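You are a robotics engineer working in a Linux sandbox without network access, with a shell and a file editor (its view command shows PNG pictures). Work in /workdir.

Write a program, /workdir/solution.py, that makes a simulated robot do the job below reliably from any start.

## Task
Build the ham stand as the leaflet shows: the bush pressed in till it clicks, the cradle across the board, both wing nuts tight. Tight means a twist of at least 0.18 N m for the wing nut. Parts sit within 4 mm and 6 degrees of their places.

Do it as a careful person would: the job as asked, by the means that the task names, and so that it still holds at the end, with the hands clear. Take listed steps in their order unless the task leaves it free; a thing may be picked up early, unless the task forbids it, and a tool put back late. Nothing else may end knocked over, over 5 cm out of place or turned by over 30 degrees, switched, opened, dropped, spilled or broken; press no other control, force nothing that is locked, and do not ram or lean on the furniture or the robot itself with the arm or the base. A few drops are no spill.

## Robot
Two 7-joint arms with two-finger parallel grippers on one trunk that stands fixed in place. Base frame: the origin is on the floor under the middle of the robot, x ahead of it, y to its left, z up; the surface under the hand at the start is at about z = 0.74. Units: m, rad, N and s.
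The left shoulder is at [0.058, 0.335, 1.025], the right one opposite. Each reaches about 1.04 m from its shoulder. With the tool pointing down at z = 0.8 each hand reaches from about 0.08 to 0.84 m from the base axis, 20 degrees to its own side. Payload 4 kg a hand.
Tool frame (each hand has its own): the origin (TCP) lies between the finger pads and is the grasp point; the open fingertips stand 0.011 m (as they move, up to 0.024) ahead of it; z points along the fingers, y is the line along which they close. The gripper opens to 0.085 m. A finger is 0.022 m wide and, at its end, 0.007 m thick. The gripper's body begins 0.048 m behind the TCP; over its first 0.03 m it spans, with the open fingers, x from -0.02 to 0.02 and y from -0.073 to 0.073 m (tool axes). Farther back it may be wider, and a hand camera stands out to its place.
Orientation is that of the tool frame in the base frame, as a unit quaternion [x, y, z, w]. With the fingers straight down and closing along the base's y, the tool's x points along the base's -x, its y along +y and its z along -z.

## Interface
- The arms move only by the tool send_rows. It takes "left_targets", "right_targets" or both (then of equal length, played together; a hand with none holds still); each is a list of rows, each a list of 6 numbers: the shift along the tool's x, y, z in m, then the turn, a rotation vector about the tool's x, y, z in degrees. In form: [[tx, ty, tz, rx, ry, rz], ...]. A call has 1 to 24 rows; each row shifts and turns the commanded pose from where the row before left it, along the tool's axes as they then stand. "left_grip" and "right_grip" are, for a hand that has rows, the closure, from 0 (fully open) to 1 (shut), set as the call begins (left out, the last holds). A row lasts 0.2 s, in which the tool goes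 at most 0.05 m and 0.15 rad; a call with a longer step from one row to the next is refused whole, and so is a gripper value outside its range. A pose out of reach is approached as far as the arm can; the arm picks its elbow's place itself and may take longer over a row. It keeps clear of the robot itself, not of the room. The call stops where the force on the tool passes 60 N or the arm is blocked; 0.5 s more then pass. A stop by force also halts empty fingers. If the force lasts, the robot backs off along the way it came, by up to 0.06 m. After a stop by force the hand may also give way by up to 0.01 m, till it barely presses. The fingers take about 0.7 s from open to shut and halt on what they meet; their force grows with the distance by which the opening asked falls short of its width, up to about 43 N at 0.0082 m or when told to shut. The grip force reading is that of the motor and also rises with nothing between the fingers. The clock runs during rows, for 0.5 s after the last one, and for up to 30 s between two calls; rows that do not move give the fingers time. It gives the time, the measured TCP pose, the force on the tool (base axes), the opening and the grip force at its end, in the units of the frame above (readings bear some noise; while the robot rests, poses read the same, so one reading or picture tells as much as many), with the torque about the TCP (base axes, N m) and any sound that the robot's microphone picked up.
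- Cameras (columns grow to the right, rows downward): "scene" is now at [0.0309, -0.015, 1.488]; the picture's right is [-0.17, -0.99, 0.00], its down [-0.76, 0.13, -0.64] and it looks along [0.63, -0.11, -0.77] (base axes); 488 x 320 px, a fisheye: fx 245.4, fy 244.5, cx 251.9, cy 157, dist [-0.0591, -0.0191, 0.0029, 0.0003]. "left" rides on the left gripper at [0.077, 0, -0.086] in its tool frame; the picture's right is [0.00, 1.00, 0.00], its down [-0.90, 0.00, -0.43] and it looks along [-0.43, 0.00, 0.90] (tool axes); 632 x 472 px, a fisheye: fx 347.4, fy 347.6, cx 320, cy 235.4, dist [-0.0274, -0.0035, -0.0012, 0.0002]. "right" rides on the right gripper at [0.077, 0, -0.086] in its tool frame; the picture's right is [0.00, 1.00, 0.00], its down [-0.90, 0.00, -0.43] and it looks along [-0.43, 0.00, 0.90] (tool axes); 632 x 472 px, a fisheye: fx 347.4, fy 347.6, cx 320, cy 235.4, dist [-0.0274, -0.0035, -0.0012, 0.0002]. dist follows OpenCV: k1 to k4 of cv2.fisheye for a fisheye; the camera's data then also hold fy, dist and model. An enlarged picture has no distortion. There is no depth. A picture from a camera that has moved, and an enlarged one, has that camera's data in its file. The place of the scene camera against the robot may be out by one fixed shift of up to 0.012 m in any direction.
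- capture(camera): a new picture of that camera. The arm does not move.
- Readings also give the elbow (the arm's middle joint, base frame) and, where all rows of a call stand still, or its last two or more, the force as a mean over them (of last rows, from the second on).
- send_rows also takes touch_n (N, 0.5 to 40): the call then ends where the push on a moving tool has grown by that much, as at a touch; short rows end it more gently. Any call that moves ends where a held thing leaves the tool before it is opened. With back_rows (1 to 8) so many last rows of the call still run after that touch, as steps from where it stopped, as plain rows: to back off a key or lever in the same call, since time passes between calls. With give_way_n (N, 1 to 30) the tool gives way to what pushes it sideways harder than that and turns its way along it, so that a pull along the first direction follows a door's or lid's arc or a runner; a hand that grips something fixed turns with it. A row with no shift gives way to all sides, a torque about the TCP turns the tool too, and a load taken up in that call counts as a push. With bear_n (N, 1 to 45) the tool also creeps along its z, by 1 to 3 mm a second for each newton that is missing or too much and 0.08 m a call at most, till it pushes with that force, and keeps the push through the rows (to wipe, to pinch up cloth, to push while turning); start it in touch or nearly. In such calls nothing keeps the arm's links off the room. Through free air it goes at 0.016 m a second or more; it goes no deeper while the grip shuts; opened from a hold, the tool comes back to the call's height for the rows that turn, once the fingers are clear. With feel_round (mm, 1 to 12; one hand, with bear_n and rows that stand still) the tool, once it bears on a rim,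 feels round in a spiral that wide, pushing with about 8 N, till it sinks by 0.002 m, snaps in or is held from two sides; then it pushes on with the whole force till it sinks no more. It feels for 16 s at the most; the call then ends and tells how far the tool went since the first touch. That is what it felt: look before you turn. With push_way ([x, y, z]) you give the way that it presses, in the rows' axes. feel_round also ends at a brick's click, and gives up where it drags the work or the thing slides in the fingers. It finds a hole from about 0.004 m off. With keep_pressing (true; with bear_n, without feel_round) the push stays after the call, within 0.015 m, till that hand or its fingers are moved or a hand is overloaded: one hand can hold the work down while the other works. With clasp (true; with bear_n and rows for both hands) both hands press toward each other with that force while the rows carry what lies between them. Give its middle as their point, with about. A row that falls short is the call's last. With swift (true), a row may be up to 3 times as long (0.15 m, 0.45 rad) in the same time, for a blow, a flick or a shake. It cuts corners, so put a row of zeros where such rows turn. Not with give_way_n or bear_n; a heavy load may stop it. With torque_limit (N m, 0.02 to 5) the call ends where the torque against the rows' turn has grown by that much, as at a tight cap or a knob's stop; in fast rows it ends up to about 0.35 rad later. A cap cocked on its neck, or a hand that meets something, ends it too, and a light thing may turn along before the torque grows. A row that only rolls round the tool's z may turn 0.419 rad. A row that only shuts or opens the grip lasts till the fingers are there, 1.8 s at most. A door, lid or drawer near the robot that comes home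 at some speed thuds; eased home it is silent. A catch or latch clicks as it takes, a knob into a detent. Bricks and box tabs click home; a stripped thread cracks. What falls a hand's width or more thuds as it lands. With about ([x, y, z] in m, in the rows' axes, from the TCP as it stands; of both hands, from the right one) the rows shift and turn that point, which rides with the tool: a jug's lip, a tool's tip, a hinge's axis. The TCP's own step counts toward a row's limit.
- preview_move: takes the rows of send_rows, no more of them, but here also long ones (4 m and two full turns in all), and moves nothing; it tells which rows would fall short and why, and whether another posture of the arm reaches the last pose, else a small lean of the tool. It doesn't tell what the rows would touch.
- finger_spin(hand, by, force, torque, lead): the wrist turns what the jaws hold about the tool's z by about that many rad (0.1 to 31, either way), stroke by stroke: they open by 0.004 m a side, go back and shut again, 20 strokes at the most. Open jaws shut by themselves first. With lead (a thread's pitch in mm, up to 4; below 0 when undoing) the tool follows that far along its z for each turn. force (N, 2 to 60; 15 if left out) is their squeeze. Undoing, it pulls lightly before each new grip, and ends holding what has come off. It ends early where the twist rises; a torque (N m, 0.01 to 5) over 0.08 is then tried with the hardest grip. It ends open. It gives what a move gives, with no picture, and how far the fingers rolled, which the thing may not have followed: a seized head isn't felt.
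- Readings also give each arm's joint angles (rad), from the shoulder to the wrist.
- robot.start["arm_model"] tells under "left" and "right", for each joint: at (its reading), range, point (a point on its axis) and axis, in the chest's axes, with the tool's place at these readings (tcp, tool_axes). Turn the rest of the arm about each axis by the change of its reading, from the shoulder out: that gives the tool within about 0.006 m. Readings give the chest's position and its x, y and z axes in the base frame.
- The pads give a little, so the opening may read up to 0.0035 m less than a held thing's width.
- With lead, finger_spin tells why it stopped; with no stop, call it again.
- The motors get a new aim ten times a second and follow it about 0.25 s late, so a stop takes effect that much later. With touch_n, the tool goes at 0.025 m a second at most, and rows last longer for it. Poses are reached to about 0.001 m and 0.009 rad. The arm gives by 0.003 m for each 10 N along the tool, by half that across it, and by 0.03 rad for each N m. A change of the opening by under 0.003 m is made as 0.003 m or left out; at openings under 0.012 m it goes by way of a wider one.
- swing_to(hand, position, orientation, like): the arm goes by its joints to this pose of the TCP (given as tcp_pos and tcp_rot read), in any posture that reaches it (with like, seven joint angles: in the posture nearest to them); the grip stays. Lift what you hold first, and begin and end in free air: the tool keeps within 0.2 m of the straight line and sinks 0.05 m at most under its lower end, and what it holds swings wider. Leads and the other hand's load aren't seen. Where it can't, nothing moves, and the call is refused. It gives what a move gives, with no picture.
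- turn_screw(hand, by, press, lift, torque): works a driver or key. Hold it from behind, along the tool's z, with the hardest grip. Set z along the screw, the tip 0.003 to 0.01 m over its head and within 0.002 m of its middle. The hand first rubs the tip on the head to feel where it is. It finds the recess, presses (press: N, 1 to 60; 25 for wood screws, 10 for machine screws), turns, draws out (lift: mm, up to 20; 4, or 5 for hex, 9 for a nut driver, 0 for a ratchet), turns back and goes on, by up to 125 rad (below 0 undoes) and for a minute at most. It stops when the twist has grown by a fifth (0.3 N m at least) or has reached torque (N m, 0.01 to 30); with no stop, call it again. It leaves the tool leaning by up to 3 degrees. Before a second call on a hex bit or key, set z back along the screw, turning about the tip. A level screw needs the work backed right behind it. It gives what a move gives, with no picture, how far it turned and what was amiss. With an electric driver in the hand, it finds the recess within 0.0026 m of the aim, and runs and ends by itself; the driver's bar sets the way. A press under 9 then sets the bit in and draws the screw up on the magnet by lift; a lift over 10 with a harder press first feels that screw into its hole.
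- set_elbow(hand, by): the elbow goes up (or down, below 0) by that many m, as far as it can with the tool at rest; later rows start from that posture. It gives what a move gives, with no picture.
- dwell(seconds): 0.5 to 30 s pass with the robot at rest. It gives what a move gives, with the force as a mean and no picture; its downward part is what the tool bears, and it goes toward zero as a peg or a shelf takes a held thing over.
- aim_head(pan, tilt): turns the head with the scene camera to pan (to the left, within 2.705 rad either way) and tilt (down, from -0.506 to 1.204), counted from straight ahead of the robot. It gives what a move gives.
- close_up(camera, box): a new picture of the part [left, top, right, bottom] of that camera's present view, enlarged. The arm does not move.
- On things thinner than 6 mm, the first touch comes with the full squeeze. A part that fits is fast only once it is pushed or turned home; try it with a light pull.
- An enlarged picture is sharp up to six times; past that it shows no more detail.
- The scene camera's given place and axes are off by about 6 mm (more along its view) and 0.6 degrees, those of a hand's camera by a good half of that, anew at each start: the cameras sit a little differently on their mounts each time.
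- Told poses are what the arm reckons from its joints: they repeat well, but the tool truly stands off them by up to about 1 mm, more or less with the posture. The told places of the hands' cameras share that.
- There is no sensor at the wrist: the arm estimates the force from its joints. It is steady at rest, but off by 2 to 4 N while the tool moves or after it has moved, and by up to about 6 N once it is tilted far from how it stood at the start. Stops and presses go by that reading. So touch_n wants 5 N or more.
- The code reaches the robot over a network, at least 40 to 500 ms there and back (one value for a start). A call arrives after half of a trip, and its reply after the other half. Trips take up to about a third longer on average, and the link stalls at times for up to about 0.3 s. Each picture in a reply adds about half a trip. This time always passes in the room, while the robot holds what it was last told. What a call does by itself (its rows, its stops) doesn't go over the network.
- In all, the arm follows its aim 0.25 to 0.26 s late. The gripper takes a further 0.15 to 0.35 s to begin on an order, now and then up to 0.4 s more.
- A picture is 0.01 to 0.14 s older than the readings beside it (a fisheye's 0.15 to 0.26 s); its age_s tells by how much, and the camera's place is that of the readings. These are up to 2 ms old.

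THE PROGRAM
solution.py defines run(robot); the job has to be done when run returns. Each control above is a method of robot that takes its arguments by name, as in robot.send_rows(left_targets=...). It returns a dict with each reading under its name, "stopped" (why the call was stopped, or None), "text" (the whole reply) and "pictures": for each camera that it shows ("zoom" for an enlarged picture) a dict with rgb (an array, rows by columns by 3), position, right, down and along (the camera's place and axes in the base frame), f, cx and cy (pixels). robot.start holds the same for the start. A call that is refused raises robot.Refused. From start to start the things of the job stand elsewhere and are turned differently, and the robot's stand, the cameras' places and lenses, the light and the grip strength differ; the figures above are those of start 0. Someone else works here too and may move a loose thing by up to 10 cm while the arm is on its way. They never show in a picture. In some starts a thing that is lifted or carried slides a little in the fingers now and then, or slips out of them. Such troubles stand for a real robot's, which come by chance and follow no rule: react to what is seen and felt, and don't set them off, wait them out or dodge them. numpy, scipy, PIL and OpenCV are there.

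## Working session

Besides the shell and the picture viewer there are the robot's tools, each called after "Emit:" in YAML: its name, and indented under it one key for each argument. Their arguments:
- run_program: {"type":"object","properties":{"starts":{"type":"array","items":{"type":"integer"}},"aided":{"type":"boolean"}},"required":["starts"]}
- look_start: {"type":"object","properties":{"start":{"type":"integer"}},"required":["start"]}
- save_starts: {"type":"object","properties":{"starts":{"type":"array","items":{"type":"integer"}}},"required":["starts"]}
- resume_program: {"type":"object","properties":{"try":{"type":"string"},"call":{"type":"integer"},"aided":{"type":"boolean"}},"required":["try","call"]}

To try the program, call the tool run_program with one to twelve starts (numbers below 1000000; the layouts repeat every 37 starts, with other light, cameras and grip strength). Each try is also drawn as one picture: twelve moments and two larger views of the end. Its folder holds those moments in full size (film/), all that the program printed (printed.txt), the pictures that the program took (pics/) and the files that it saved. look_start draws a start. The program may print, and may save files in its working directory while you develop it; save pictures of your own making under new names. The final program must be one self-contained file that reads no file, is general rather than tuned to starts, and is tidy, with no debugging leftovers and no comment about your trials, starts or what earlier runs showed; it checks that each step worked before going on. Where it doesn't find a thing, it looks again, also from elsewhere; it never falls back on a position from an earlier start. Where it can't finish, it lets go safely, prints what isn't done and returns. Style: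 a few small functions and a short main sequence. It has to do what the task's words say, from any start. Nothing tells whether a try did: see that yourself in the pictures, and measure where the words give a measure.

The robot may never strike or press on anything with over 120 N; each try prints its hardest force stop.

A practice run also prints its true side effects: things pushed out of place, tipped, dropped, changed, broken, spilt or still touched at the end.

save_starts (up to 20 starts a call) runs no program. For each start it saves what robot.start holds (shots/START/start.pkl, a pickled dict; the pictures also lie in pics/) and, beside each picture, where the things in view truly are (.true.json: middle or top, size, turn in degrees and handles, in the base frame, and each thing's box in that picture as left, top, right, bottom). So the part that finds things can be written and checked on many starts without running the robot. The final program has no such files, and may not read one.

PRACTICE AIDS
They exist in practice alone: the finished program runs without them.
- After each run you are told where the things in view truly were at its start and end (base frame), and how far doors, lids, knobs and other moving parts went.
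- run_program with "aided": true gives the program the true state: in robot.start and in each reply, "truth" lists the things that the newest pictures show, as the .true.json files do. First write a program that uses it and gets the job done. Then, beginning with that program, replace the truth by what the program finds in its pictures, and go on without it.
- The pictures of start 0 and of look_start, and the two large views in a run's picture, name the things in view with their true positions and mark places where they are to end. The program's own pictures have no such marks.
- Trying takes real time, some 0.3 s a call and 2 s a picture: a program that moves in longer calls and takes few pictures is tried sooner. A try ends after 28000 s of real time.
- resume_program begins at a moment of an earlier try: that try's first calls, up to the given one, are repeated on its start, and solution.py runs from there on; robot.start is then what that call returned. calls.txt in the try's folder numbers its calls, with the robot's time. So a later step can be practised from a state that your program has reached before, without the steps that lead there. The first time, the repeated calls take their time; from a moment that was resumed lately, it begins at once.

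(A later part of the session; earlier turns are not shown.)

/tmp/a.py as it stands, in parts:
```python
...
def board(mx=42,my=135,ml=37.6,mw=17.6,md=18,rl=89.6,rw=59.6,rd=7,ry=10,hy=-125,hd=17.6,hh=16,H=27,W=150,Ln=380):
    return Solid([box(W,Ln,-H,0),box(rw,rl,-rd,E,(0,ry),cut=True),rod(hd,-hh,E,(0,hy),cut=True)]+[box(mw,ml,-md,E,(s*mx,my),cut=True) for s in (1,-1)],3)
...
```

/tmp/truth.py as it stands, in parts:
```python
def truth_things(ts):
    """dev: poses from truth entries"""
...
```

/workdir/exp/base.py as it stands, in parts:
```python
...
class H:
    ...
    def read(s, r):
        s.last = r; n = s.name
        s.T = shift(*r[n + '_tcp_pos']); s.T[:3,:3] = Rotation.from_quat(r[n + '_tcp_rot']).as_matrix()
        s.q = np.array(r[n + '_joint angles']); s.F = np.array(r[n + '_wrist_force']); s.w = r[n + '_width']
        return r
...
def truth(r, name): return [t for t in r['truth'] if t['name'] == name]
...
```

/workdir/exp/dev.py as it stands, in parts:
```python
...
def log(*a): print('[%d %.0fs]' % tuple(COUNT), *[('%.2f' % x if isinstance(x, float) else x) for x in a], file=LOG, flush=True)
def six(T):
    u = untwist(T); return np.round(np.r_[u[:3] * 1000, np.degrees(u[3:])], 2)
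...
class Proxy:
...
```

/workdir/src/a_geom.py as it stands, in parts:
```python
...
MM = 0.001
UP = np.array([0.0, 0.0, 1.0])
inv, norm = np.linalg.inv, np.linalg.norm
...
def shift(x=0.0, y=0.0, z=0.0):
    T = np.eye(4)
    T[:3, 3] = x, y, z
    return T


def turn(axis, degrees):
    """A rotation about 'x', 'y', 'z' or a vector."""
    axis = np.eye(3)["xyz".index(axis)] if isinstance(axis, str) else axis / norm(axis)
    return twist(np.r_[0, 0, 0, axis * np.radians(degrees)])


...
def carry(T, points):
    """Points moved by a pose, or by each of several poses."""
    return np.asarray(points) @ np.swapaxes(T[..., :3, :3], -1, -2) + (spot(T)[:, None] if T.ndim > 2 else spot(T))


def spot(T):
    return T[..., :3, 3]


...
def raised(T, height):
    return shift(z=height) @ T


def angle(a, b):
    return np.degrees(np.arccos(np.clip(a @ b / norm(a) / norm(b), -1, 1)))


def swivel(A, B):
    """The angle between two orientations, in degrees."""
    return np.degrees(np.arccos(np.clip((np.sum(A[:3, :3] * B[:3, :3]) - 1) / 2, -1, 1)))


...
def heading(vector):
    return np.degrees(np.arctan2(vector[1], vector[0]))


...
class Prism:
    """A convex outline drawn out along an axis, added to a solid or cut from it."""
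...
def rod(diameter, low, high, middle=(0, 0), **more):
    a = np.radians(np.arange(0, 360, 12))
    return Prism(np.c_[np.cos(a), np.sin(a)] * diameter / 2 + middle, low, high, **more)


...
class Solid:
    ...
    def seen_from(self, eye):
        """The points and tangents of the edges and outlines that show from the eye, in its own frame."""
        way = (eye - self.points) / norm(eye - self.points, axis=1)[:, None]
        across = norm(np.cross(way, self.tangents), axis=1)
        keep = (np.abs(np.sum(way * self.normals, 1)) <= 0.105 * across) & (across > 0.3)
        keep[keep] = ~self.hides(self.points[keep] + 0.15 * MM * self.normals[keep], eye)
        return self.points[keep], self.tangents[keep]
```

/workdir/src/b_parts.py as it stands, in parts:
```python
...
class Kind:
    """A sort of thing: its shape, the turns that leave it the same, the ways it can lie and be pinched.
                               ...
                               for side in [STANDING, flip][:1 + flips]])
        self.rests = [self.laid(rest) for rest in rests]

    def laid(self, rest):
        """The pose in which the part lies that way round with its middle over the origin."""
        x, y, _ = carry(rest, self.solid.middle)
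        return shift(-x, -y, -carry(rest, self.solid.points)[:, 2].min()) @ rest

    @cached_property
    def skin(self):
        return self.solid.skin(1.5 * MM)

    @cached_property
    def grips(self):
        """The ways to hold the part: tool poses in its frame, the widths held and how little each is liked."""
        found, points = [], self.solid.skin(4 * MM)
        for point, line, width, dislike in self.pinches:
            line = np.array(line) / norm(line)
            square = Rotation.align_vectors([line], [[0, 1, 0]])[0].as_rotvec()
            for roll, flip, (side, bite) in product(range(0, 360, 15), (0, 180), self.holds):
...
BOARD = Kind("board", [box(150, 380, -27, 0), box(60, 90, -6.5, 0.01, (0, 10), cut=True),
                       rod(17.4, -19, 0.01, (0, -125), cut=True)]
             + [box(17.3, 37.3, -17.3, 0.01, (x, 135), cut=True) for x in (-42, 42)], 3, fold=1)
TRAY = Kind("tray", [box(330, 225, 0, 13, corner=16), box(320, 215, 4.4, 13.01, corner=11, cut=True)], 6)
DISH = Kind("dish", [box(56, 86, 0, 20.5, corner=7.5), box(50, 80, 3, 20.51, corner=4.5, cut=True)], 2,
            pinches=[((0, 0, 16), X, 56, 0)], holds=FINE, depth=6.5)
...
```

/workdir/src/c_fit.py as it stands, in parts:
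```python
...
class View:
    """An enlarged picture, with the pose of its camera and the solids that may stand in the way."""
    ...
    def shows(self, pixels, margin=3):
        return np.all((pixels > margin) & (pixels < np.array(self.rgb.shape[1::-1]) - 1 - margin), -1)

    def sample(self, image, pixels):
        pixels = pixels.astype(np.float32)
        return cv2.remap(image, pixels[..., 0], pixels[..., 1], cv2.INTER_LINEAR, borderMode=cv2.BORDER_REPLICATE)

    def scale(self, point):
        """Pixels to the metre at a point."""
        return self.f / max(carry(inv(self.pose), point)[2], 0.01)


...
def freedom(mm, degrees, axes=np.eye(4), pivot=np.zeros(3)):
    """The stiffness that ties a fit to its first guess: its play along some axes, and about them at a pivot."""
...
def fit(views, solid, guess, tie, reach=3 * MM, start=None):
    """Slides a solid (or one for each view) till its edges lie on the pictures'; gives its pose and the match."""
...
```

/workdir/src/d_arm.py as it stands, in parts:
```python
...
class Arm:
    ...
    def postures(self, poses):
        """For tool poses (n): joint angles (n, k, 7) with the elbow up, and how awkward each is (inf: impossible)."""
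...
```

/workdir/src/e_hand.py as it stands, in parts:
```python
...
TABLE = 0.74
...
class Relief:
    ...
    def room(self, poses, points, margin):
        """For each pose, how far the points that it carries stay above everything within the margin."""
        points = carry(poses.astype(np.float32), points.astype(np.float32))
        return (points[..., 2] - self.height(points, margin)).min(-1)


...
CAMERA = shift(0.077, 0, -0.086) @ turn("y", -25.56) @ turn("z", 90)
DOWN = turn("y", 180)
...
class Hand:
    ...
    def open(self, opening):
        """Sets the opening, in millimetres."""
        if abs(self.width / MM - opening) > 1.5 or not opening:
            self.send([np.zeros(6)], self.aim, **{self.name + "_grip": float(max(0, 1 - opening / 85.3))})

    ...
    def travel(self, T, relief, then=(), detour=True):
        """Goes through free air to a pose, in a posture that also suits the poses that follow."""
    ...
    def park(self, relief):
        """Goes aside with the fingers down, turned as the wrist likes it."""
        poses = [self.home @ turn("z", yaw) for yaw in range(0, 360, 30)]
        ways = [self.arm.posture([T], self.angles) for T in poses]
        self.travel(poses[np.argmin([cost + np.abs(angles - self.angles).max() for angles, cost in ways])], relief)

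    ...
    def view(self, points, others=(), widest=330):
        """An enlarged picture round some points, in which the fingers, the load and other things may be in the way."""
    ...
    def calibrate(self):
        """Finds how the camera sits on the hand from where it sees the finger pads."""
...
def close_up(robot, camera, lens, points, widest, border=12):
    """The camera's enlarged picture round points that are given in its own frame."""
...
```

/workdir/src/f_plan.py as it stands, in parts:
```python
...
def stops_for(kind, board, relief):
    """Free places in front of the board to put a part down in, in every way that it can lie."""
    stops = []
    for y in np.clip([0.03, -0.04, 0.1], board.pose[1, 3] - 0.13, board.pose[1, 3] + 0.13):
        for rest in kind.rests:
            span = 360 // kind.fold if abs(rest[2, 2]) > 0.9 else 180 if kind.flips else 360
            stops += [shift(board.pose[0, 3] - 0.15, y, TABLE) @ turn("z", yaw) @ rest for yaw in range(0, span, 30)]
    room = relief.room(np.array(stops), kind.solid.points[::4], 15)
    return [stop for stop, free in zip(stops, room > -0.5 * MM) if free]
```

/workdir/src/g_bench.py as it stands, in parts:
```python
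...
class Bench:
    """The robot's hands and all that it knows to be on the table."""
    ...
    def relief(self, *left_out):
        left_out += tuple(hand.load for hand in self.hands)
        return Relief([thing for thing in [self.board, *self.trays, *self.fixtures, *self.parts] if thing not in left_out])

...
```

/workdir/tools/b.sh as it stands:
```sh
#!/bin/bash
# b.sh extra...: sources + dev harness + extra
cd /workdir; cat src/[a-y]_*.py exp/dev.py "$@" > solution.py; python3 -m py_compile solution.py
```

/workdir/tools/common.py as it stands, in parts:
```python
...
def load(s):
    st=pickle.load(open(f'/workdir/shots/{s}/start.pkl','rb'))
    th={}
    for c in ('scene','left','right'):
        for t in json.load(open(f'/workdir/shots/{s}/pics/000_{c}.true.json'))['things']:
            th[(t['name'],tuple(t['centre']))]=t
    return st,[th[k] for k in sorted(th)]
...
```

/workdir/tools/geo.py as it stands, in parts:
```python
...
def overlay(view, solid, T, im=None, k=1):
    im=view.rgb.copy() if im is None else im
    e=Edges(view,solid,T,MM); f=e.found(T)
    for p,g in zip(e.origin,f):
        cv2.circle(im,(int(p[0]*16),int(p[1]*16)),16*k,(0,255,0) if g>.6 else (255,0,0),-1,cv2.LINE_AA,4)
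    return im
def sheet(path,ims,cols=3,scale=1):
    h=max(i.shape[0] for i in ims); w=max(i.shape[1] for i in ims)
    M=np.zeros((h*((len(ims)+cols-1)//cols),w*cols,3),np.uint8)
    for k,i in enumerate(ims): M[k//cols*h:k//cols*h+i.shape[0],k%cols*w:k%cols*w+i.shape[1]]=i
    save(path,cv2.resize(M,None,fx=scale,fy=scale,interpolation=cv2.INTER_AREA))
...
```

Emit:
run_program:
  starts: [3]
  aided: true

```text
start 3: the program ran to its end; ended at 34 s after 24 calls; force stops 0; side effects: none; picture: runs/009_start3/film.png
truly, at the start (base frame, m): ham stand board middle [0.675, 0.02, 0.753], turned -90.0 degrees; upright middle [0.626, 0.418, 0.752], turned -93.0 degrees; spacer sleeve middle [0.554, 0.273, 0.759], turned -93.0 degrees; upright middle [0.622, 0.332, 0.752], turned -93.0 degrees; spacer sleeve middle [0.684, 0.267, 0.759], turned -93.0 degrees; brace panel middle [0.603, -0.275, 0.758], turned 116.0 degrees; hoof saddle middle [0.723, -0.259, 0.757], turned -90.0 degrees; clamp bar middle [0.723, -0.327, 0.756], turned -90.0 degrees; hip cradle middle [0.723, -0.393, 0.783], turned -90.0 degrees; drip dish middle [0.603, -0.383, 0.754], turned 0.0 degrees; wing nut middle [0.52, -0.256, 0.754], turned -90.0 degrees; wing nut middle [0.522, -0.309, 0.751], turned 12.0 degrees; swivel bush middle [0.497, -0.363, 0.755], turned 63.0 degrees; green spares tray middle [0.638, -0.325, 0.751], turned -90.0 degrees; green parts tray middle [0.628, 0.354, 0.746], turned -93.0 degrees; ham stand leaflet middle [0.96, 0.025, 0.873], turned -96.0 degrees
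truly, at the end (base frame, m): ham stand board middle [0.675, 0.02, 0.753], turned -90.0 degrees; upright middle [0.626, 0.418, 0.752], turned -93.0 degrees; spacer sleeve middle [0.554, 0.273, 0.759], turned -93.0 degrees; upright middle [0.622, 0.332, 0.752], turned -93.0 degrees; spacer sleeve middle [0.684, 0.267, 0.759], turned -93.0 degrees; brace panel middle [0.603, -0.275, 0.758], turned 115.0 degrees; hoof saddle middle [0.723, -0.259, 0.757], turned -90.0 degrees; clamp bar middle [0.723, -0.327, 0.756], turned -90.0 degrees; hip cradle middle [0.723, -0.393, 0.783], turned -90.0 degrees; drip dish middle [0.57, -0.355, 0.754], turned 0.0 degrees; wing nut middle [0.52, -0.256, 0.754], turned -90.0 degrees; wing nut middle [0.522, -0.309, 0.751], turned 12.0 degrees; swivel bush middle [0.497, -0.363, 0.755], turned 63.0 degrees; green spares tray middle [0.638, -0.325, 0.751], turned -90.0 degrees; green parts tray middle [0.628, 0.354, 0.746], turned -93.0 degrees
```

```bash
cd /workdir; cat $(ls -d runs/* | tail -1)/log.txt | cut -c1-260
```

```text
[7 9s] cal 0.9839111 [-0.27  2.41  2.46  0.4   0.19  0.07]
[14 17s] cal 0.99643725 [-0.63  2.9  -1.44 -0.1  -0.08 -0.48]
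[16 18s] STATE dish
[16 18s] plan dish right 56 185 True 15.00
[24 34s] v001 examine dish match 0.17 moved [-1.67 -1.01  7.05] [ 0.   -0.   -0.53] at [ 601.3 -384.   750.8]
[24 34s] Traceback (most recent call last):
  File "solution.py", line 1115, in run
    fit_part(bench, thing)
    ~~~~~~~~^^^^^^^^^^^^^^
  File "solution.py", line 1036, in fit_part
    if pick(bench, hand, thing, grip):
       ~~~~^^^^^^^^^^^^^^^^^^^^^^^^^^
  File "solution.py", line 902, in pick
    raise Trouble(f"the {thing.kind.name} is not where it was")
<run_path>.Trouble: the dish is not where it was
```

```bash
cd /workdir && grep -h -o '"name": "ham stand leaflet"[^}]*' shots/{0,1,3,5}/pics/000_*.true.json | sort -u | head -3; cat >> src/c_fit.py <<'EOF'


class Chart:
    """A view seen from straight above, as level slices that tell where the picture has edges of each direction."""

    def __init__(self, view, centre, half, cell):
        self.view, self.cell, self.count = view, cell, int(half / cell)
        self.ticks = np.arange(-self.count, self.count + 1) * cell
        self.grid = np.stack(np.meshgrid(centre[0] + self.ticks, centre[1] + self.ticks, 0, indexing="ij"), -1)[:, :, 0]
        self.tone = cv2.GaussianBlur(view.tone, (0, 0), max(0.5 * cell * view.scale(centre), 0.5))
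        self.slopes, self.edges = lru_cache(None)(self.slopes), lru_cache(None)(self.edges)

    def slopes(self, level):
        pixels = self.view.pixels(self.grid + level * 2 * self.cell * UP)
        tone = self.view.sample(self.tone, pixels)
        return [slope * self.view.shows(pixels)[..., None] for slope in np.gradient(tone, axis=(0, 1))]

    def edges(self, level, sector):
        (dx, dy), a = self.slopes(level), sector * np.pi / 8
        c, s = np.float32(np.cos(a)), np.float32(np.sin(a))
        slope = np.maximum(norm(dy * c - dx * s, axis=2) - norm(dx * c + dy * s, axis=2), 0)
        slope = np.maximum(slope - 0.7 * cv2.blur(slope, (7, 7)), 0)
        return cv2.dilate(slope / (slope + 0.3), np.ones((3, 3), np.uint8))

    def scores(self, solid, T, margin):
        """How well the solid's edges match for each shift of the pose T over the chart, short of a margin."""
        eye, centre = spot(self.view.pose), self.grid[self.count, self.count]
        points, tangents = solid.seen_from(carry(inv(shift(*centre) @ T), eye))
        some = np.linspace(0, len(points) - 1, 90).astype(int)
        points, tangents = carry(T, points[some]), tangents[some] @ T[:3, :3].T
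        ray = centre + points - eye
        tangents -= ray * tangents[:, 2:] / ray[:, 2:]
        sectors = np.round(np.arctan2(tangents[:, 1], tangents[:, 0]) * 8 / np.pi).astype(int) % 8
        size = 2 * (self.count - margin) + 1
        total = np.zeros((size, size), np.float32)
        for (i, j, level), sector in zip(np.round(points / self.cell / [1, 1, 2]).astype(int), sectors):
            total += self.edges(level, sector)[margin + i:margin + i + size, margin + j:margin + j + size]
        return total / len(points)


def search(view, solid, poses, centre, radius, cell, count=5):
    """The likeliest places within a radius of the centre for a solid in any of some poses over the origin."""
    margin = int(max(norm(carry(T, solid.points)[:, :2], axis=1).max() for T in poses) / cell) + 2
    chart = Chart(view, centre, radius + margin * cell, cell)
    peaks = []
    for T in poses:
        scores = chart.scores(solid, T, margin)
        tops = np.argwhere(scores == cv2.dilate(scores, np.ones((13, 13), np.uint8)))
        for i, j in tops[np.argsort(-scores[tuple(tops.T)])[:count]]:
            peaks.append((scores[i, j], shift(*chart.grid[margin + i, margin + j]) @ T))
    chosen = []
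    for _, T in sorted(peaks, key=lambda peak: -peak[0]):
        if all(norm(carry(T, solid.middle) - carry(C, solid.middle)) > 6 * cell or swivel(T, C) > 25 for C in chosen):
            chosen.append(T)
            if len(chosen) == count:
                break
    return chosen
EOF
cat > exp/r2.py <<'EOF'
exec(open('/workdir/tools/truth.py').read())
def camera_pose(picture):
    T = shift(*picture["position"]); u, _, v = np.linalg.svd(np.array([picture[k] for k in ("right", "down", "along")]).T); T[:3, :3] = u @ v
    return T
def vantage(hand, centre, relief, distance=0.33):
    away = np.cross(centre - hand.arm.shoulder, UP)
    tilts, rolls = np.array(list(product((0, 12, 24, 36), range(0, 360, 30)))).T
    poses = np.array([shift(*centre) @ turn(away, tilt) @ turn("z", roll) @ DOWN @ turn("y", 13) @ shift(*-spot(CAMERA)) for tilt, roll in zip(tilts, rolls)])
    poses = np.array([shift(*-distance * (turn(away, tilt)[:3,:3] @ -UP)) @ T for tilt, T in zip(tilts, poses)])
    angles, cost = hand.arm.postures(poses)
    cost = (cost + 0.4 * np.abs(angles - hand.angles).max(2)).min(1) + (tilts / 20) ** 2
    return poses[np.argmin(cost)], cost.min()
def run(robot):
    robot = Proxy(robot); out = []
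    def keep(tag, v, **k): out.append(dict(tag=tag, jpg=cv2.imencode('.png', v.rgb)[1], f=v.f, centre=v.centre, pose=v.pose, blockers=[], **k))
    try:
        bench = Bench(robot)
        for hand in bench.hands:
            hand.park(bench.relief()); log('cal', hand.calibrate(), six(inv(CAMERA) @ hand.mount))
        robot.aim_head(pan=0, tilt=0.85)
        r = robot.capture(camera='scene'); lens = r['pictures']['scene']; eye = camera_pose(lens); ts = r['truth']
        for y in (0.07, -0.3, 0.45):
            pts = np.array([0.68, y, TABLE]) + np.array(list(product((-.3, .3), (-.3, .3), (0,))))
            keep('scene', View(close_up(robot, 'scene', lens, carry(inv(eye), pts), 300, 0), eye), centre3=np.array([0.68, y, TABLE]))
        found = truth_things(ts)
        for kind, pose in found:
            if kind is TRAY:
                c = spot(pose); hand = bench.hands[int(c[1] < 0)]
                T, cost = vantage(hand, c, None); log('vantage', cost, angle(T[:3, 2], -UP))
                hand.travel(T, bench.relief())
                keep('tray', hand.view(carry(pose, TRAY.solid.points), widest=420), centre3=c)
                for dx in (-0.08, 0.08):
                    keep('half', hand.view(c + [dx, 0, 0] + np.array(list(product((-.13, .13), (-.13, .13), (0,)))), widest=420), centre3=c + [dx, 0, 0])
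        pickle.dump(dict(views=out, truth=ts), open('survey.pkl', 'wb'))
    except Exception:
        log(traceback.format_exc())
EOF
tools/b.sh exp/r2.py
```

```text
"name": "ham stand leaflet", "centre": [0.843, 0.001, 0.873], "size": [0.42, 0.193, 0.265], "yaw": -84.0, "tilt": 0, "foot_top_z": [0.74, 1.005], "box": [130, 34, 251, 132]
"name": "ham stand leaflet", "centre": [0.843, 0.001, 0.873], "size": [0.42, 0.193, 0.265], "yaw": -84.0, "tilt": 0, "foot_top_z": [0.74, 1.005], "box": [348, 292, 644, 525]
"name": "ham stand leaflet", "centre": [0.843, 0.001, 0.873], "size": [0.42, 0.193, 0.265], "yaw": -84.0, "tilt": 0, "foot_top_z": [0.74, 1.005], "box": [59, 287, 349, 526]
```

Emit:
run_program:
  starts: [0,5,8,9,12,14]
  aided: true

```text
start 0: the program ran to its end; ended at 31 s after 26 calls; force stops 0; side effects: none; picture: runs/010_start0/film.png
truly, at the start (base frame, m): ham stand board middle [0.725, 0.07, 0.753], turned -90.0 degrees; upright middle [0.671, 0.483, 0.752], turned -94.0 degrees; spacer sleeve middle [0.596, 0.34, 0.759], turned -94.0 degrees; upright middle [0.665, 0.397, 0.752], turned -94.0 degrees; spacer sleeve middle [0.726, 0.331, 0.759], turned -94.0 degrees; brace panel middle [0.645, -0.214, 0.758], turned 112.0 degrees; hoof saddle middle [0.764, -0.195, 0.757], turned -88.0 degrees; clamp bar middle [0.766, -0.263, 0.756], turned -88.0 degrees; hip cradle middle [0.768, -0.329, 0.783], turned -88.0 degrees; drip dish middle [0.648, -0.322, 0.754], turned 2.0 degrees; wing nut middle [0.569, -0.207, 0.751], turned -165.0 degrees; wing nut middle [0.56, -0.279, 0.751], turned -5.0 degrees; swivel bush middle [0.567, -0.366, 0.755], turned 13.0 degrees; green parts tray middle [0.672, 0.419, 0.746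], turned -94.0 degrees; green spares tray middle [0.681, -0.263, 0.751], turned -88.0 degrees
truly, at the end (base frame, m): ham stand board middle [0.725, 0.07, 0.753], turned -90.0 degrees; upright middle [0.671, 0.483, 0.752], turned -94.0 degrees; spacer sleeve middle [0.596, 0.34, 0.759], turned -94.0 degrees; upright middle [0.665, 0.397, 0.752], turned -94.0 degrees; spacer sleeve middle [0.726, 0.331, 0.759], turned -94.0 degrees; brace panel middle [0.645, -0.214, 0.758], turned 112.0 degrees; hoof saddle middle [0.764, -0.195, 0.757], turned -88.0 degrees; clamp bar middle [0.766, -0.263, 0.756], turned -88.0 degrees; hip cradle middle [0.768, -0.329, 0.783], turned -88.0 degrees; drip dish middle [0.648, -0.322, 0.754], turned 2.0 degrees; wing nut middle [0.569, -0.207, 0.751], turned -165.0 degrees; wing nut middle [0.56, -0.279, 0.751], turned -5.0 degrees; swivel bush middle [0.567, -0.366, 0.755], turned 13.0 degrees; green parts tray middle [0.672, 0.419, 0.746], turned -94.0 degrees

start 5: the program ran to its end; ended at 29 s after 26 calls; force stops 0; side effects: none; picture: runs/010_start5/film.png
truly, at the start (base frame, m): ham stand board middle [0.625, 0.17, 0.753], turned -90.0 degrees; upright middle [0.559, 0.566, 0.752], turned -86.0 degrees; spacer sleeve middle [0.504, 0.415, 0.759], turned -86.0 degrees; upright middle [0.565, 0.481, 0.752], turned -86.0 degrees; spacer sleeve middle [0.633, 0.423, 0.759], turned -86.0 degrees; brace panel middle [0.541, -0.13, 0.758], turned 135.0 degrees; hoof saddle middle [0.66, -0.111, 0.757], turned -89.0 degrees; clamp bar middle [0.662, -0.179, 0.756], turned -89.0 degrees; hip cradle middle [0.733, -0.23, 0.782], turned -91.0 degrees; drip dish middle [0.498, -0.236,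 0.754], turned 107.0 degrees; wing nut middle [0.632, -0.241, 0.751], turned -83.0 degrees; wing nut middle [0.466, -0.15, 0.751], turned 117.0 degrees; swivel bush middle [0.428, -0.242, 0.755], turned 27.0 degrees; green spares tray middle [0.577, -0.179, 0.751], turned -89.0 degrees; green parts tray middle [0.568, 0.503, 0.746], turned -86.0 degrees
truly, at the end (base frame, m): ham stand board middle [0.625, 0.17, 0.753], turned -90.0 degrees; upright middle [0.559, 0.566, 0.752], turned -86.0 degrees; spacer sleeve middle [0.504, 0.415, 0.759], turned -86.0 degrees; upright middle [0.565, 0.481, 0.752], turned -86.0 degrees; spacer sleeve middle [0.633, 0.423, 0.759], turned -86.0 degrees; brace panel middle [0.541, -0.13, 0.758], turned 135.0 degrees; hoof saddle middle [0.66, -0.111, 0.757], turned -89.0 degrees; clamp bar middle [0.662, -0.179, 0.756], turned -89.0 degrees; hip cradle middle [0.733, -0.23, 0.782], turned -91.0 degrees; drip dish middle [0.498, -0.236, 0.754], turned 107.0 degrees; wing nut middle [0.632, -0.241, 0.751], turned -83.0 degrees; wing nut middle [0.466, -0.15, 0.751], turned 117.0 degrees; swivel bush middle [0.428, -0.242, 0.755], turned 27.0 degrees; green parts tray middle [0.568, 0.503, 0.746], turned -86.0 degrees

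start 8: the program ran to its end; ended at 43 s after 33 calls; force stops 0; side effects: none; picture: runs/010_start8/film.png
truly, at the start (base frame, m): ham stand board middle [0.575, 0.17, 0.753], turned -90.0 degrees; upright middle [0.502, 0.564, 0.752], turned -85.0 degrees; spacer sleeve middle [0.45, 0.411, 0.759], turned -85.0 degrees; upright middle [0.51, 0.479, 0.752], turned -85.0 degrees; spacer sleeve middle [0.58, 0.422, 0.759], turned -85.0 degrees; brace panel middle [0.49, -0.115, 0.758], turned -18.0 degrees; hoof saddle middle [0.61, -0.099, 0.757], turned -90.0 degrees; clamp bar middle [0.61, -0.167, 0.756], turned -90.0 degrees; hip cradle middle [0.795, -0.23, 0.778], turned 34.0 degrees; drip dish middle [0.49, -0.223, 0.754], turned 0.0 degrees; wing nut middle [0.399, -0.078, 0.751], turned 54.0 degrees; wing nut middle [0.382, -0.175, 0.751], turned 85.0 degrees; swivel bush middle [0.407, -0.235, 0.755], turned -90.0 degrees; green spares tray middle [0.525, -0.165, 0.751], turned -90.0 degrees; green parts tray middle [0.513, 0.501, 0.746], turned -85.0 degrees; ham stand leaflet middle [0.854, 0.265, 0.873], turned -94.0 degrees
truly, at the end (base frame, m): ham stand board middle [0.575, 0.17, 0.753], turned -90.0 degrees; upright middle [0.502, 0.564, 0.752], turned -85.0 degrees; spacer sleeve middle [0.45, 0.411, 0.759], turned -85.0 degrees; upright middle [0.51, 0.479, 0.752], turned -85.0 degrees; spacer sleeve middle [0.58, 0.422, 0.759], turned -85.0 degrees; brace panel middle [0.49, -0.115, 0.758], turned -18.0 degrees; hoof saddle middle [0.61, -0.099, 0.757], turned -90.0 degrees; clamp bar middle [0.61, -0.167, 0.756], turned -90.0 degrees; hip cradle middle [0.795, -0.23, 0.778], turned 34.0 degrees; drip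 dish middle [0.49, -0.223, 0.754], turned 0.0 degrees; wing nut middle [0.399, -0.078, 0.751], turned 54.0 degrees; wing nut middle [0.382, -0.175, 0.751], turned 85.0 degrees; swivel bush middle [0.407, -0.235, 0.755], turned -90.0 degrees; green spares tray middle [0.525, -0.165, 0.751], turned -90.0 degrees; green parts tray middle [0.513, 0.501, 0.746], turned -85.0 degrees

start 9: the program ran to its end; ended at 29 s after 33 calls; force stops 0; side effects: none; picture: runs/010_start9/film.png
truly, at the start (base frame, m): ham stand board middle [0.625, 0.02, 0.753], turned -90.0 degrees; upright middle [0.578, 0.415, 0.752], turned -94.0 degrees; spacer sleeve middle [0.504, 0.272, 0.759], turned -94.0 degrees; upright middle [0.573, 0.329, 0.752], turned -94.0 degrees; spacer sleeve middle [0.634, 0.263, 0.759], turned -94.0 degrees; brace panel middle [0.54, -0.265, 0.758], turned 88.0 degrees; hoof saddle middle [0.66, -0.249, 0.757], turned -90.0 degrees; clamp bar middle [0.66, -0.317, 0.756], turned -90.0 degrees; hip cradle middle [0.599, -0.413, 0.763], turned 167.0 degrees; drip dish middle [0.533, -0.372, 0.754], turned -3.0 degrees; wing nut middle [0.444, -0.252, 0.751], turned 76.0 degrees; wing nut middle [0.457, -0.317, 0.754], turned -90.0 degrees; swivel bush middle [0.457, -0.385, 0.755], turned -90.0 degrees; green spares tray middle [0.575, -0.315, 0.751], turned -90.0 degrees; green parts tray middle [0.579, 0.351, 0.746], turned -94.0 degrees; ham stand leaflet middle [0.888, 0.001, 0.873], turned -97.0 degrees
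truly, at the end (base frame, m): ham stand board middle [0.625, 0.02, 0.753], turned -90.0 degrees; upright middle [0.578, 0.415, 0.752], turned -94.0 degrees; spacer sleeve middle [0.504, 0.272, 0.759], turned -94.0 degrees; upright middle [0.573, 0.329, 0.752], turned -94.0 degrees; spacer sleeve middle [0.634, 0.263, 0.759], turned -94.0 degrees; brace panel middle [0.54, -0.265, 0.758], turned 88.0 degrees; hoof saddle middle [0.66, -0.249, 0.757], turned -90.0 degrees; clamp bar middle [0.66, -0.317, 0.756], turned -90.0 degrees; hip cradle middle [0.599, -0.413, 0.763], turned 167.0 degrees; drip dish middle [0.533, -0.372, 0.754], turned -3.0 degrees; wing nut middle [0.444, -0.252, 0.751], turned 76.0 degrees; wing nut middle [0.457, -0.317, 0.754], turned -90.0 degrees; swivel bush middle [0.457, -0.385, 0.755], turned -90.0 degrees; green spares tray middle [0.575, -0.315, 0.751], turned -90.0 degrees; green parts tray middle [0.579, 0.351, 0.746], turned -94.0 degrees

start 12: the program ran to its end; ended at 36 s after 33 calls; force stops 0; side effects: none; picture: runs/010_start12/film.png
truly, at the start (base frame, m): ham stand board middle [0.675, 0.02, 0.753], turned -90.0 degrees; upright middle [0.616, 0.429, 0.752], turned -88.0 degrees; spacer sleeve middle [0.556, 0.279, 0.759], turned -88.0 degrees; upright middle [0.619, 0.343, 0.752], turned -88.0 degrees; spacer sleeve middle [0.686, 0.283, 0.759], turned -88.0 degrees; brace panel middle [0.59, -0.265, 0.758], turned 25.0 degrees; hoof saddle middle [0.71, -0.249, 0.757], turned -90.0 degrees; clamp bar middle [0.71, -0.317, 0.756], turned -90.0 degrees; hip cradle middle [0.797, -0.382, 0.778], turned -64.0 degrees; drip dish middle [0.59, -0.373, 0.754], turned 0.0 degrees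; wing nut middle [0.489, -0.225, 0.751], turned 8.0 degrees; wing nut middle [0.494, -0.336, 0.751], turned 35.0 degrees; swivel bush middle [0.482, -0.415, 0.755], turned 153.0 degrees; green spares tray middle [0.625, -0.315, 0.751], turned -90.0 degrees
truly, at the end (base frame, m): ham stand board middle [0.675, 0.02, 0.753], turned -90.0 degrees; upright middle [0.616, 0.429, 0.752], turned -88.0 degrees; spacer sleeve middle [0.556, 0.279, 0.759], turned -88.0 degrees; upright middle [0.619, 0.343, 0.752], turned -88.0 degrees; spacer sleeve middle [0.686, 0.283, 0.759], turned -88.0 degrees; brace panel middle [0.59, -0.265, 0.758], turned 25.0 degrees; hoof saddle middle [0.71, -0.249, 0.757], turned -90.0 degrees; clamp bar middle [0.71, -0.317, 0.756], turned -90.0 degrees; hip cradle middle [0.797, -0.382, 0.778], turned -64.0 degrees; drip dish middle [0.59, -0.373, 0.754], turned 0.0 degrees; wing nut middle [0.489, -0.225, 0.751], turned 8.0 degrees; wing nut middle [0.494, -0.336, 0.751], turned 35.0 degrees; swivel bush middle [0.482, -0.415, 0.755], turned 153.0 degrees; green parts tray middle [0.623, 0.365, 0.746], turned -88.0 degrees; green spares tray middle [0.625, -0.315, 0.751], turned -90.0 degrees

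start 14: the program ran to its end; ended at 38 s after 33 calls; force stops 0; side effects: none; picture: runs/010_start14/film.png
truly, at the start (base frame, m): ham stand board middle [0.625, -0.03, 0.753], turned -90.0 degrees; upright middle [0.578, 0.37, 0.752], turned -92.0 degrees; spacer sleeve middle [0.509, 0.224, 0.759], turned -92.0 degrees; upright middle [0.576, 0.284, 0.752], turned -92.0 degrees; spacer sleeve middle [0.639, 0.22, 0.759], turned -92.0 degrees; brace panel middle [0.543, -0.311, 0.758], turned 131.0 degrees; hoof saddle middle [0.662, -0.288, 0.757], turned -87.0 degrees; clamp bar middle [0.665, -0.356, 0.756], turned -87.0 degrees; hip cradle middle [0.738, -0.415, 0.782], turned -60.0 degrees; drip dish middle [0.536, -0.415, 0.754], turned 106.0 degrees; wing nut middle [0.459, -0.297, 0.754], turned -87.0 degrees; wing nut middle [0.433, -0.371, 0.751], turned 65.0 degrees; swivel bush middle [0.46, -0.464, 0.755], turned 28.0 degrees; green spares tray middle [0.58, -0.358, 0.751], turned -87.0 degrees
truly, at the end (base frame, m): ham stand board middle [0.625, -0.03, 0.753], turned -90.0 degrees; upright middle [0.578, 0.37, 0.752], turned -92.0 degrees; spacer sleeve middle [0.509, 0.224, 0.759], turned -92.0 degrees; upright middle [0.576, 0.284, 0.752], turned -92.0 degrees; spacer sleeve middle [0.639, 0.22, 0.759], turned -92.0 degrees; brace panel middle [0.543, -0.311, 0.758], turned 131.0 degrees; hoof saddle middle [0.662, -0.288, 0.757], turned -87.0 degrees; clamp bar middle [0.665, -0.356, 0.756], turned -87.0 degrees; hip cradle middle [0.738, -0.415, 0.782], turned -60.0 degrees; drip dish middle [0.536, -0.415, 0.754], turned 106.0 degrees; wing nut middle [0.459, -0.297, 0.754], turned -87.0 degrees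; wing nut middle [0.433, -0.371, 0.751], turned 65.0 degrees; swivel bush middle [0.46, -0.464, 0.755], turned 28.0 degrees; green parts tray middle [0.582, 0.306, 0.746], turned -92.0 degrees; green spares tray middle [0.58, -0.358, 0.751], turned -87.0 degrees; ham stand leaflet middle [0.93, -0.116, 0.873], turned -93.0 degrees
```

```bash
cd /workdir; cat runs/010*/log.txt | cut -c1-160
```

```text
[7 9s] cal 0.99117434 [-1.23  1.    4.19  0.12  0.07  0.27]
[14 18s] cal 0.9980041 [-0.22  4.32  3.34  0.04  0.12 -0.21]
[19 20s] vantage 0.48 13.00
[7 9s] cal 0.9988801 [-2.14  0.47 -0.27  0.2  -0.03 -0.09]
[14 17s] cal 0.9956798 [-5.13  0.3  -0.95  0.18  0.21  0.09]
[19 19s] vantage 0.23 13.00
[26 27s] vantage 0.42 13.00
[7 10s] cal 0.9933464 [ 3.33 -0.12  0.61 -0.02  0.03  0.11]
[14 19s] cal 0.9937672 [-1.83  3.65 -5.21  0.36  0.3   0.14]
[19 21s] vantage 0.33 13.00
[26 30s] vantage 0.18 13.00
[7 8s] cal 0.99055946 [ 0.22  3.56 -4.27 -0.1  -0.05 -0.02]
[14 18s] cal 0.9997388 [-2.84  1.72  4.01  0.21  0.01 -0.28]
[19 20s] vantage 0.36 13.00
[7 10s] cal 0.9775119 [1.48 0.73 0.81 0.03 0.12 0.06]
[14 21s] cal 0.98294425 [-0.24 -0.81  3.89  0.29  0.12  0.18]
[19 23s] vantage 0.18 13.00
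[26 33s] vantage 0.25 13.00
[7 8s] cal 0.99641895 [ 0.49  0.1  -6.82 -0.13 -0.16  0.07]
[14 16s] cal 0.9938039 [-0.47 -2.36  0.17  0.06  0.05  0.48]
[19 17s] vantage 0.18 13.00
[26 23s] vantage 0.38 13.00
```

```bash
cd /workdir && cat > /tmp/t.py <<'EOF'
exec(open('/workdir/tools/geo.py').read())
ims=[]
for s in (0,8,9):
    d=pickle.load(open(f'runs/010_start{s}/survey.pkl','rb'))
    ims+=[cv2.resize(cv2.imdecode(v['jpg'],1),(480,480)) for v in d['views'][:2]]
    ims+=[cv2.resize(cv2.imdecode(v['jpg'],1),(480,480)) for v in d['views'][3:] if v['tag']=='tray'][:2]
    if s==0: ims.append(cv2.resize(cv2.imread('runs/010_start0/pics/'+sorted(x for x in __import__('os').listdir('runs/010_start0/pics') if 'scene.png' in x)[-1])[...,::-1],(480,315)))
sheet('view/a.png',ims,4)
EOF
python3 /tmp/t.py
```

```text
(no output)
```

View /workdir/view/a.png

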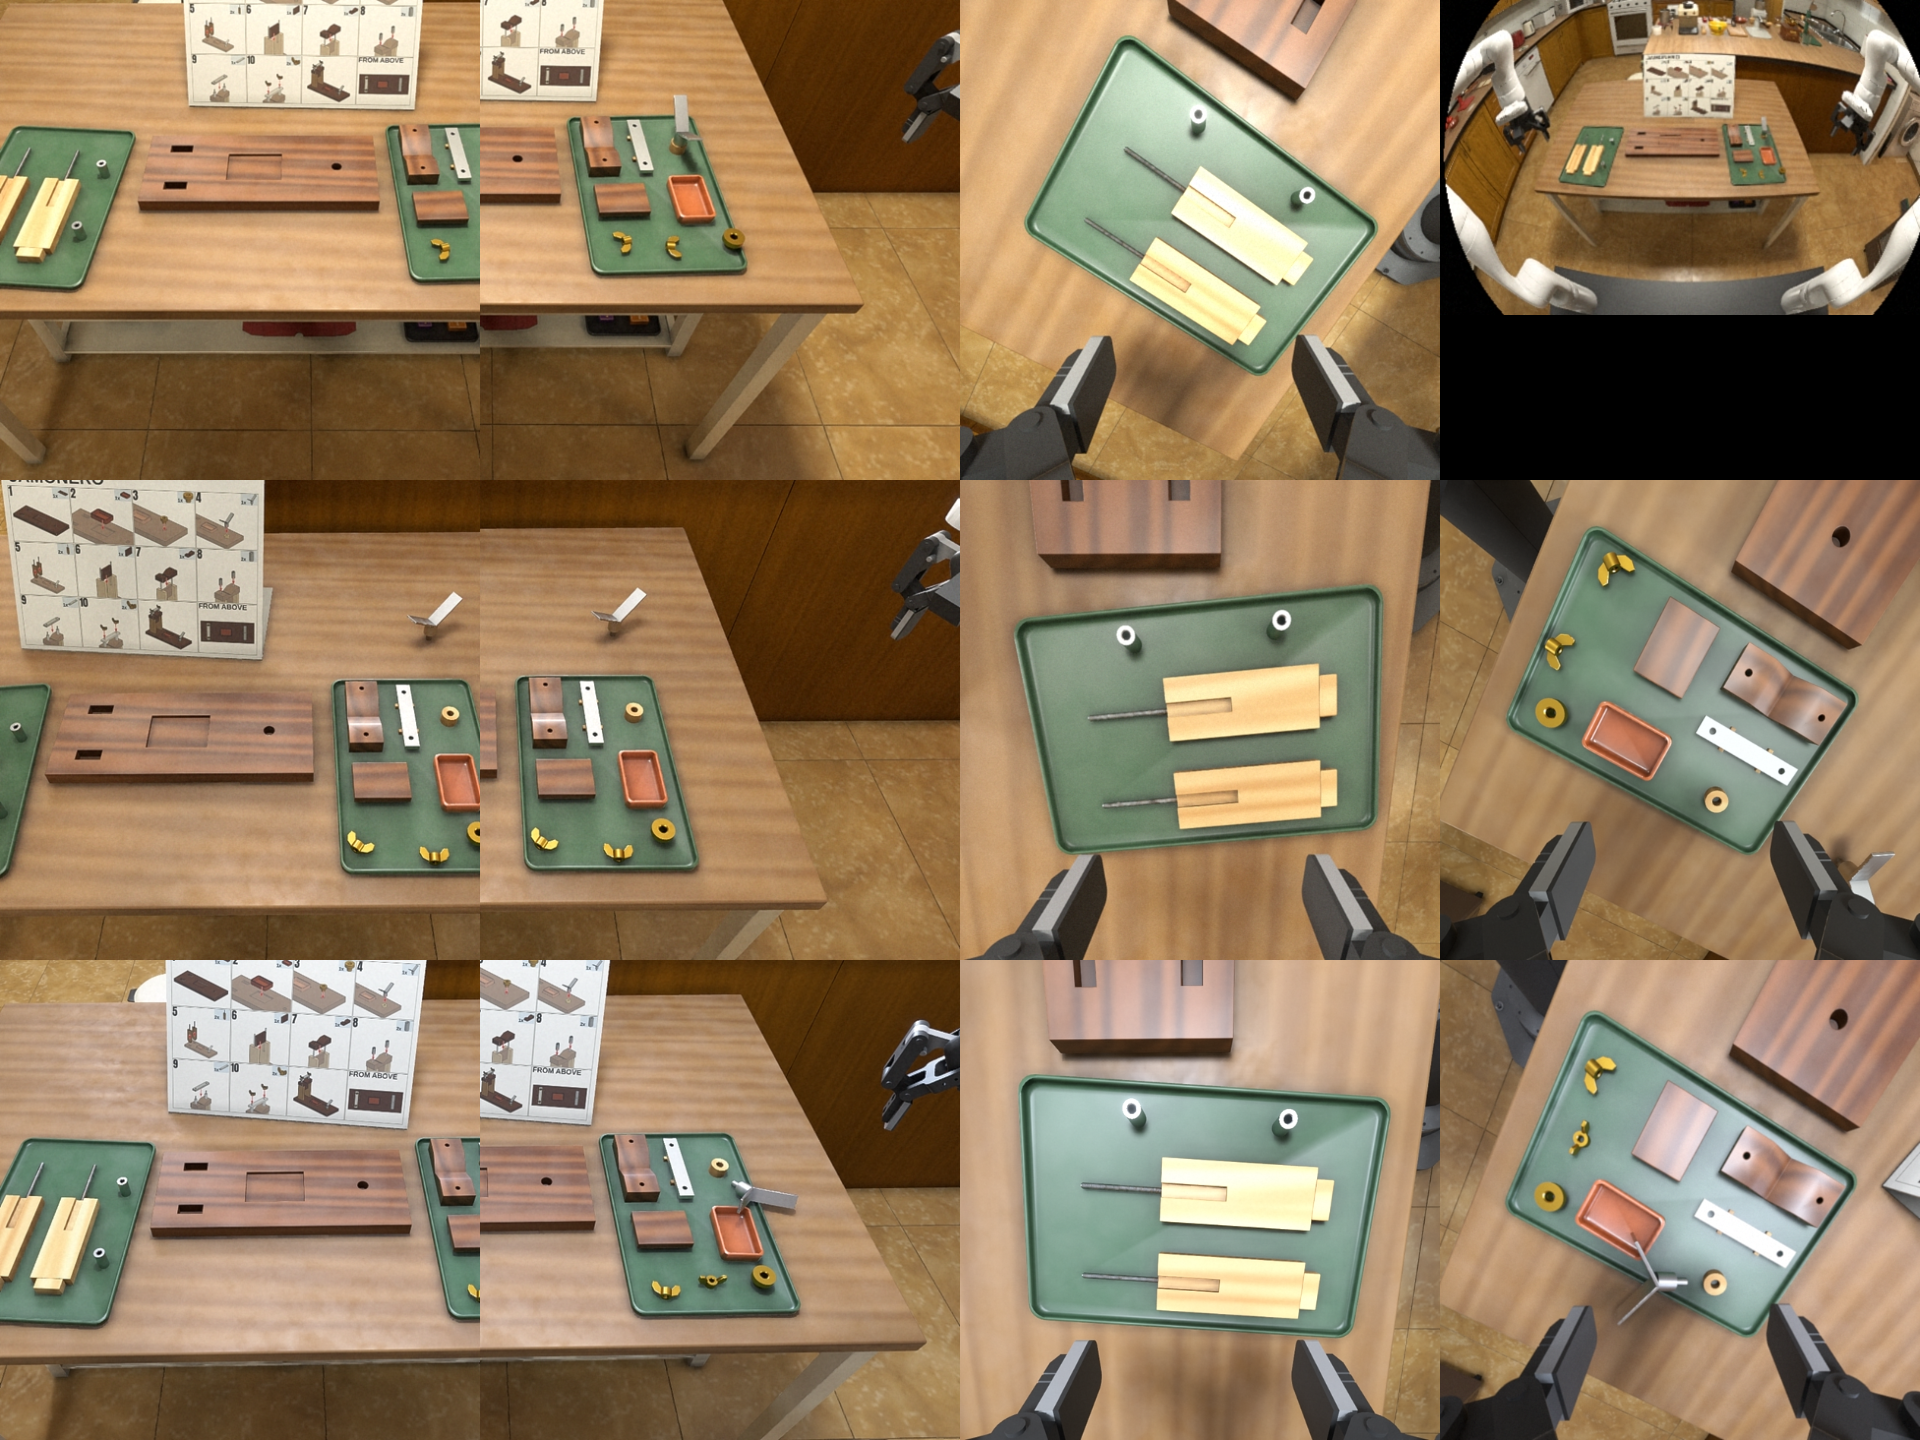

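```bash
cd /workdir && python3 - <<'EOF'
p='src/b_parts.py'; s=open(p).read()
s=s.replace('''DISH = Kind(''','''LEAFLET = Kind("leaflet", [Prism([(-96, 0), (-92, 0), (42, 265), (38, 265)], -210, 210, "y")], 8, fold=1)
HOLDER = Kind("holder", [rod(24, 0, 18), rod(11, 1, 18.01, cut=True)], 2, fold=12)
DISH = Kind(''')
s=s.replace('''    @cached_property
    def skin(self):
        return self.solid.skin(1.5 * MM)
''','''    def lays(self, step):
        """Every way to lie over the origin, turned in steps of so many degrees."""
        spans = [360 / self.fold if abs(rest[2, 2]) > 0.9 else 180 if self.flips else 360 for rest in self.rests]
        return [turn("z", yaw) @ rest for rest, span in zip(self.rests, spans) for yaw in np.arange(0, span, step)]

    @cached_property
    def skin(self):
        return self.solid.skin(max(1.5 * MM, self.solid.size / 200))
''')
open(p,'w').write(s)
p='src/f_plan.py'; s=open(p).read()
i=s.index('    stops = []'); j=s.index('    room = relief.room(np.array(stops)')
s=s[:i]+'''    sides = np.clip([0.03, -0.04, 0.1], board.pose[1, 3] - 0.13, board.pose[1, 3] + 0.13)
    stops = [shift(board.pose[0, 3] - 0.15, y, TABLE) @ lay for y in sides for lay in kind.lays(30)]
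'''+s[j:]
open(p,'w').write(s)
EOF
cat > /tmp/t.py <<'EOF'
exec(open('/workdir/tools/geo.py').read()); exec(open('/workdir/tools/truth.py').read())
def V(v): return View(dict(rgb=cv2.imdecode(v['jpg'],1),f=v['f'],cx=v['centre'][0],cy=v['centre'][1]),v['pose'])
ims=[]
for s in (0,5,8,9,12,14):
    d=pickle.load(open(f'runs/010_start{s}/survey.pkl','rb')); vs=d['views']
    for kind,v,floor,c in ((BOARD,vs[0],0.767,None),(LEAFLET,vs[0],TABLE,[0.9,0.05,TABLE]),(TRAY,vs[1],TABLE,None),(TRAY,vs[2],TABLE,None)):
        t0=time.time(); view=V(v); c=v['centre3'] if c is None else np.array(c)
        lays=[raised(T,0) for T in kind.lays(4)]
        if kind is LEAFLET: lays=[T for T in lays if T[0,0]>0.8]
        cs=search(view,kind.solid,lays,c,0.2,3*MM,4); t1=time.time()
        res=sorted([fit([view],kind.solid,T,freedom(8,(0.3,0.3,4)),6*MM) for T in cs],key=lambda r:-r[1])
        print(s,kind.name,['%.2f'%r[1] for r in res],spot(res[0][0]).round(3),'%.1f'%heading(res[0][0][:3,0]),'%.1f %.1f'%(t1-t0,time.time()-t1))
        if s in (0,8): ims.append(overlay(view,kind.solid,res[0][0]))
sheet('view/a.png',ims,4)
EOF
python3 /tmp/t.py
```

```text
0 board ['0.56', '0.49', '0.48', '0.46'] [ 0.89  -0.108 -0.041] 179.6 0.6 0.1
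0 leaflet ['0.71', '0.70', '0.70', '0.69'] [1.025 0.03  0.002] 0.3 0.5 0.0
0 tray ['0.76', '0.58', '0.57', '0.45'] [ 0.733 -0.298 -0.091] 89.6 0.2 0.0
0 tray ['0.55', '0.55', '0.52', '0.50'] [ 0.634  0.484 -0.002] 179.7 0.2 0.0
5 board ['0.45', '0.43', '0.43', '0.36'] [0.766 0.022 0.008] -179.4 0.6 0.1
5 leaflet ['0.59', '0.57', '0.49', '0.47'] [0.861 0.086 0.019] -3.1 0.5 0.0
5 tray ['0.89', '0.60', '0.60', '0.55'] [ 0.626 -0.172 -0.102] 91.5 0.2 0.0
5 tray ['0.92', '0.70', '0.61', '0.47'] [ 0.62   0.356 -0.097] 90.4 0.2 0.0
8 board ['0.44', '0.44', '0.42', '0.42'] [ 0.665 -0.05   0.044] -179.5 0.7 0.1
8 leaflet ['0.63', '0.63', '0.57', '0.50'] [ 0.752  0.092 -0.   ] -3.9 0.6 0.0
8 tray ['0.60', '0.60', '0.59', '0.56'] [ 0.861 -0.218 -0.014] 3.6 0.2 0.0
8 tray ['0.53', '0.52', '0.48', '0.48'] [ 0.852  0.609 -0.025] 92.9 0.2 0.0
9 board ['0.41', '0.41', '0.39', '0.36'] [0.72  0.269 0.041] -179.2 0.7 0.1
9 leaflet ['0.56', '0.55', '0.53', '0.49'] [ 0.896 -0.084 -0.056] 0.1 0.6 0.0
9 tray ['0.67', '0.65', '0.61', '0.47'] [ 0.575 -0.295  0.011] 91.0 0.2 0.0
9 tray ['0.63', '0.58', '0.57', '0.55'] [ 0.583  0.47  -0.094] 91.4 0.2 0.0
12 board ['0.49', '0.47', '0.43', '0.43'] [0.796 0.164 0.045] -179.9 0.7 0.1
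12 leaflet ['0.59', '0.58', '0.56', '0.55'] [ 0.983 -0.083 -0.024] -0.4 0.6 0.0
12 tray ['0.53', '0.51', '0.50', '0.50'] [ 0.617 -0.229 -0.001] 89.7 0.2 0.0
12 tray ['0.58', '0.53', '0.52', '0.47'] [ 0.57   0.448 -0.006] -0.1 0.2 0.0
14 board ['0.40', '0.40', '0.40', '0.38'] [0.626 0.072 0.046] 0.6 0.7 0.1
14 leaflet ['0.59', '0.55', '0.54', '0.53'] [ 0.863 -0.161  0.013] 0.1 0.6 0.0
14 tray ['0.66', '0.66', '0.54', '0.53'] [ 0.602 -0.376 -0.046] 89.9 0.2 0.0
14 tray ['0.60', '0.59', '0.57', '0.46'] [ 0.602  0.388 -0.061] 91.3 0.2 0.0
```

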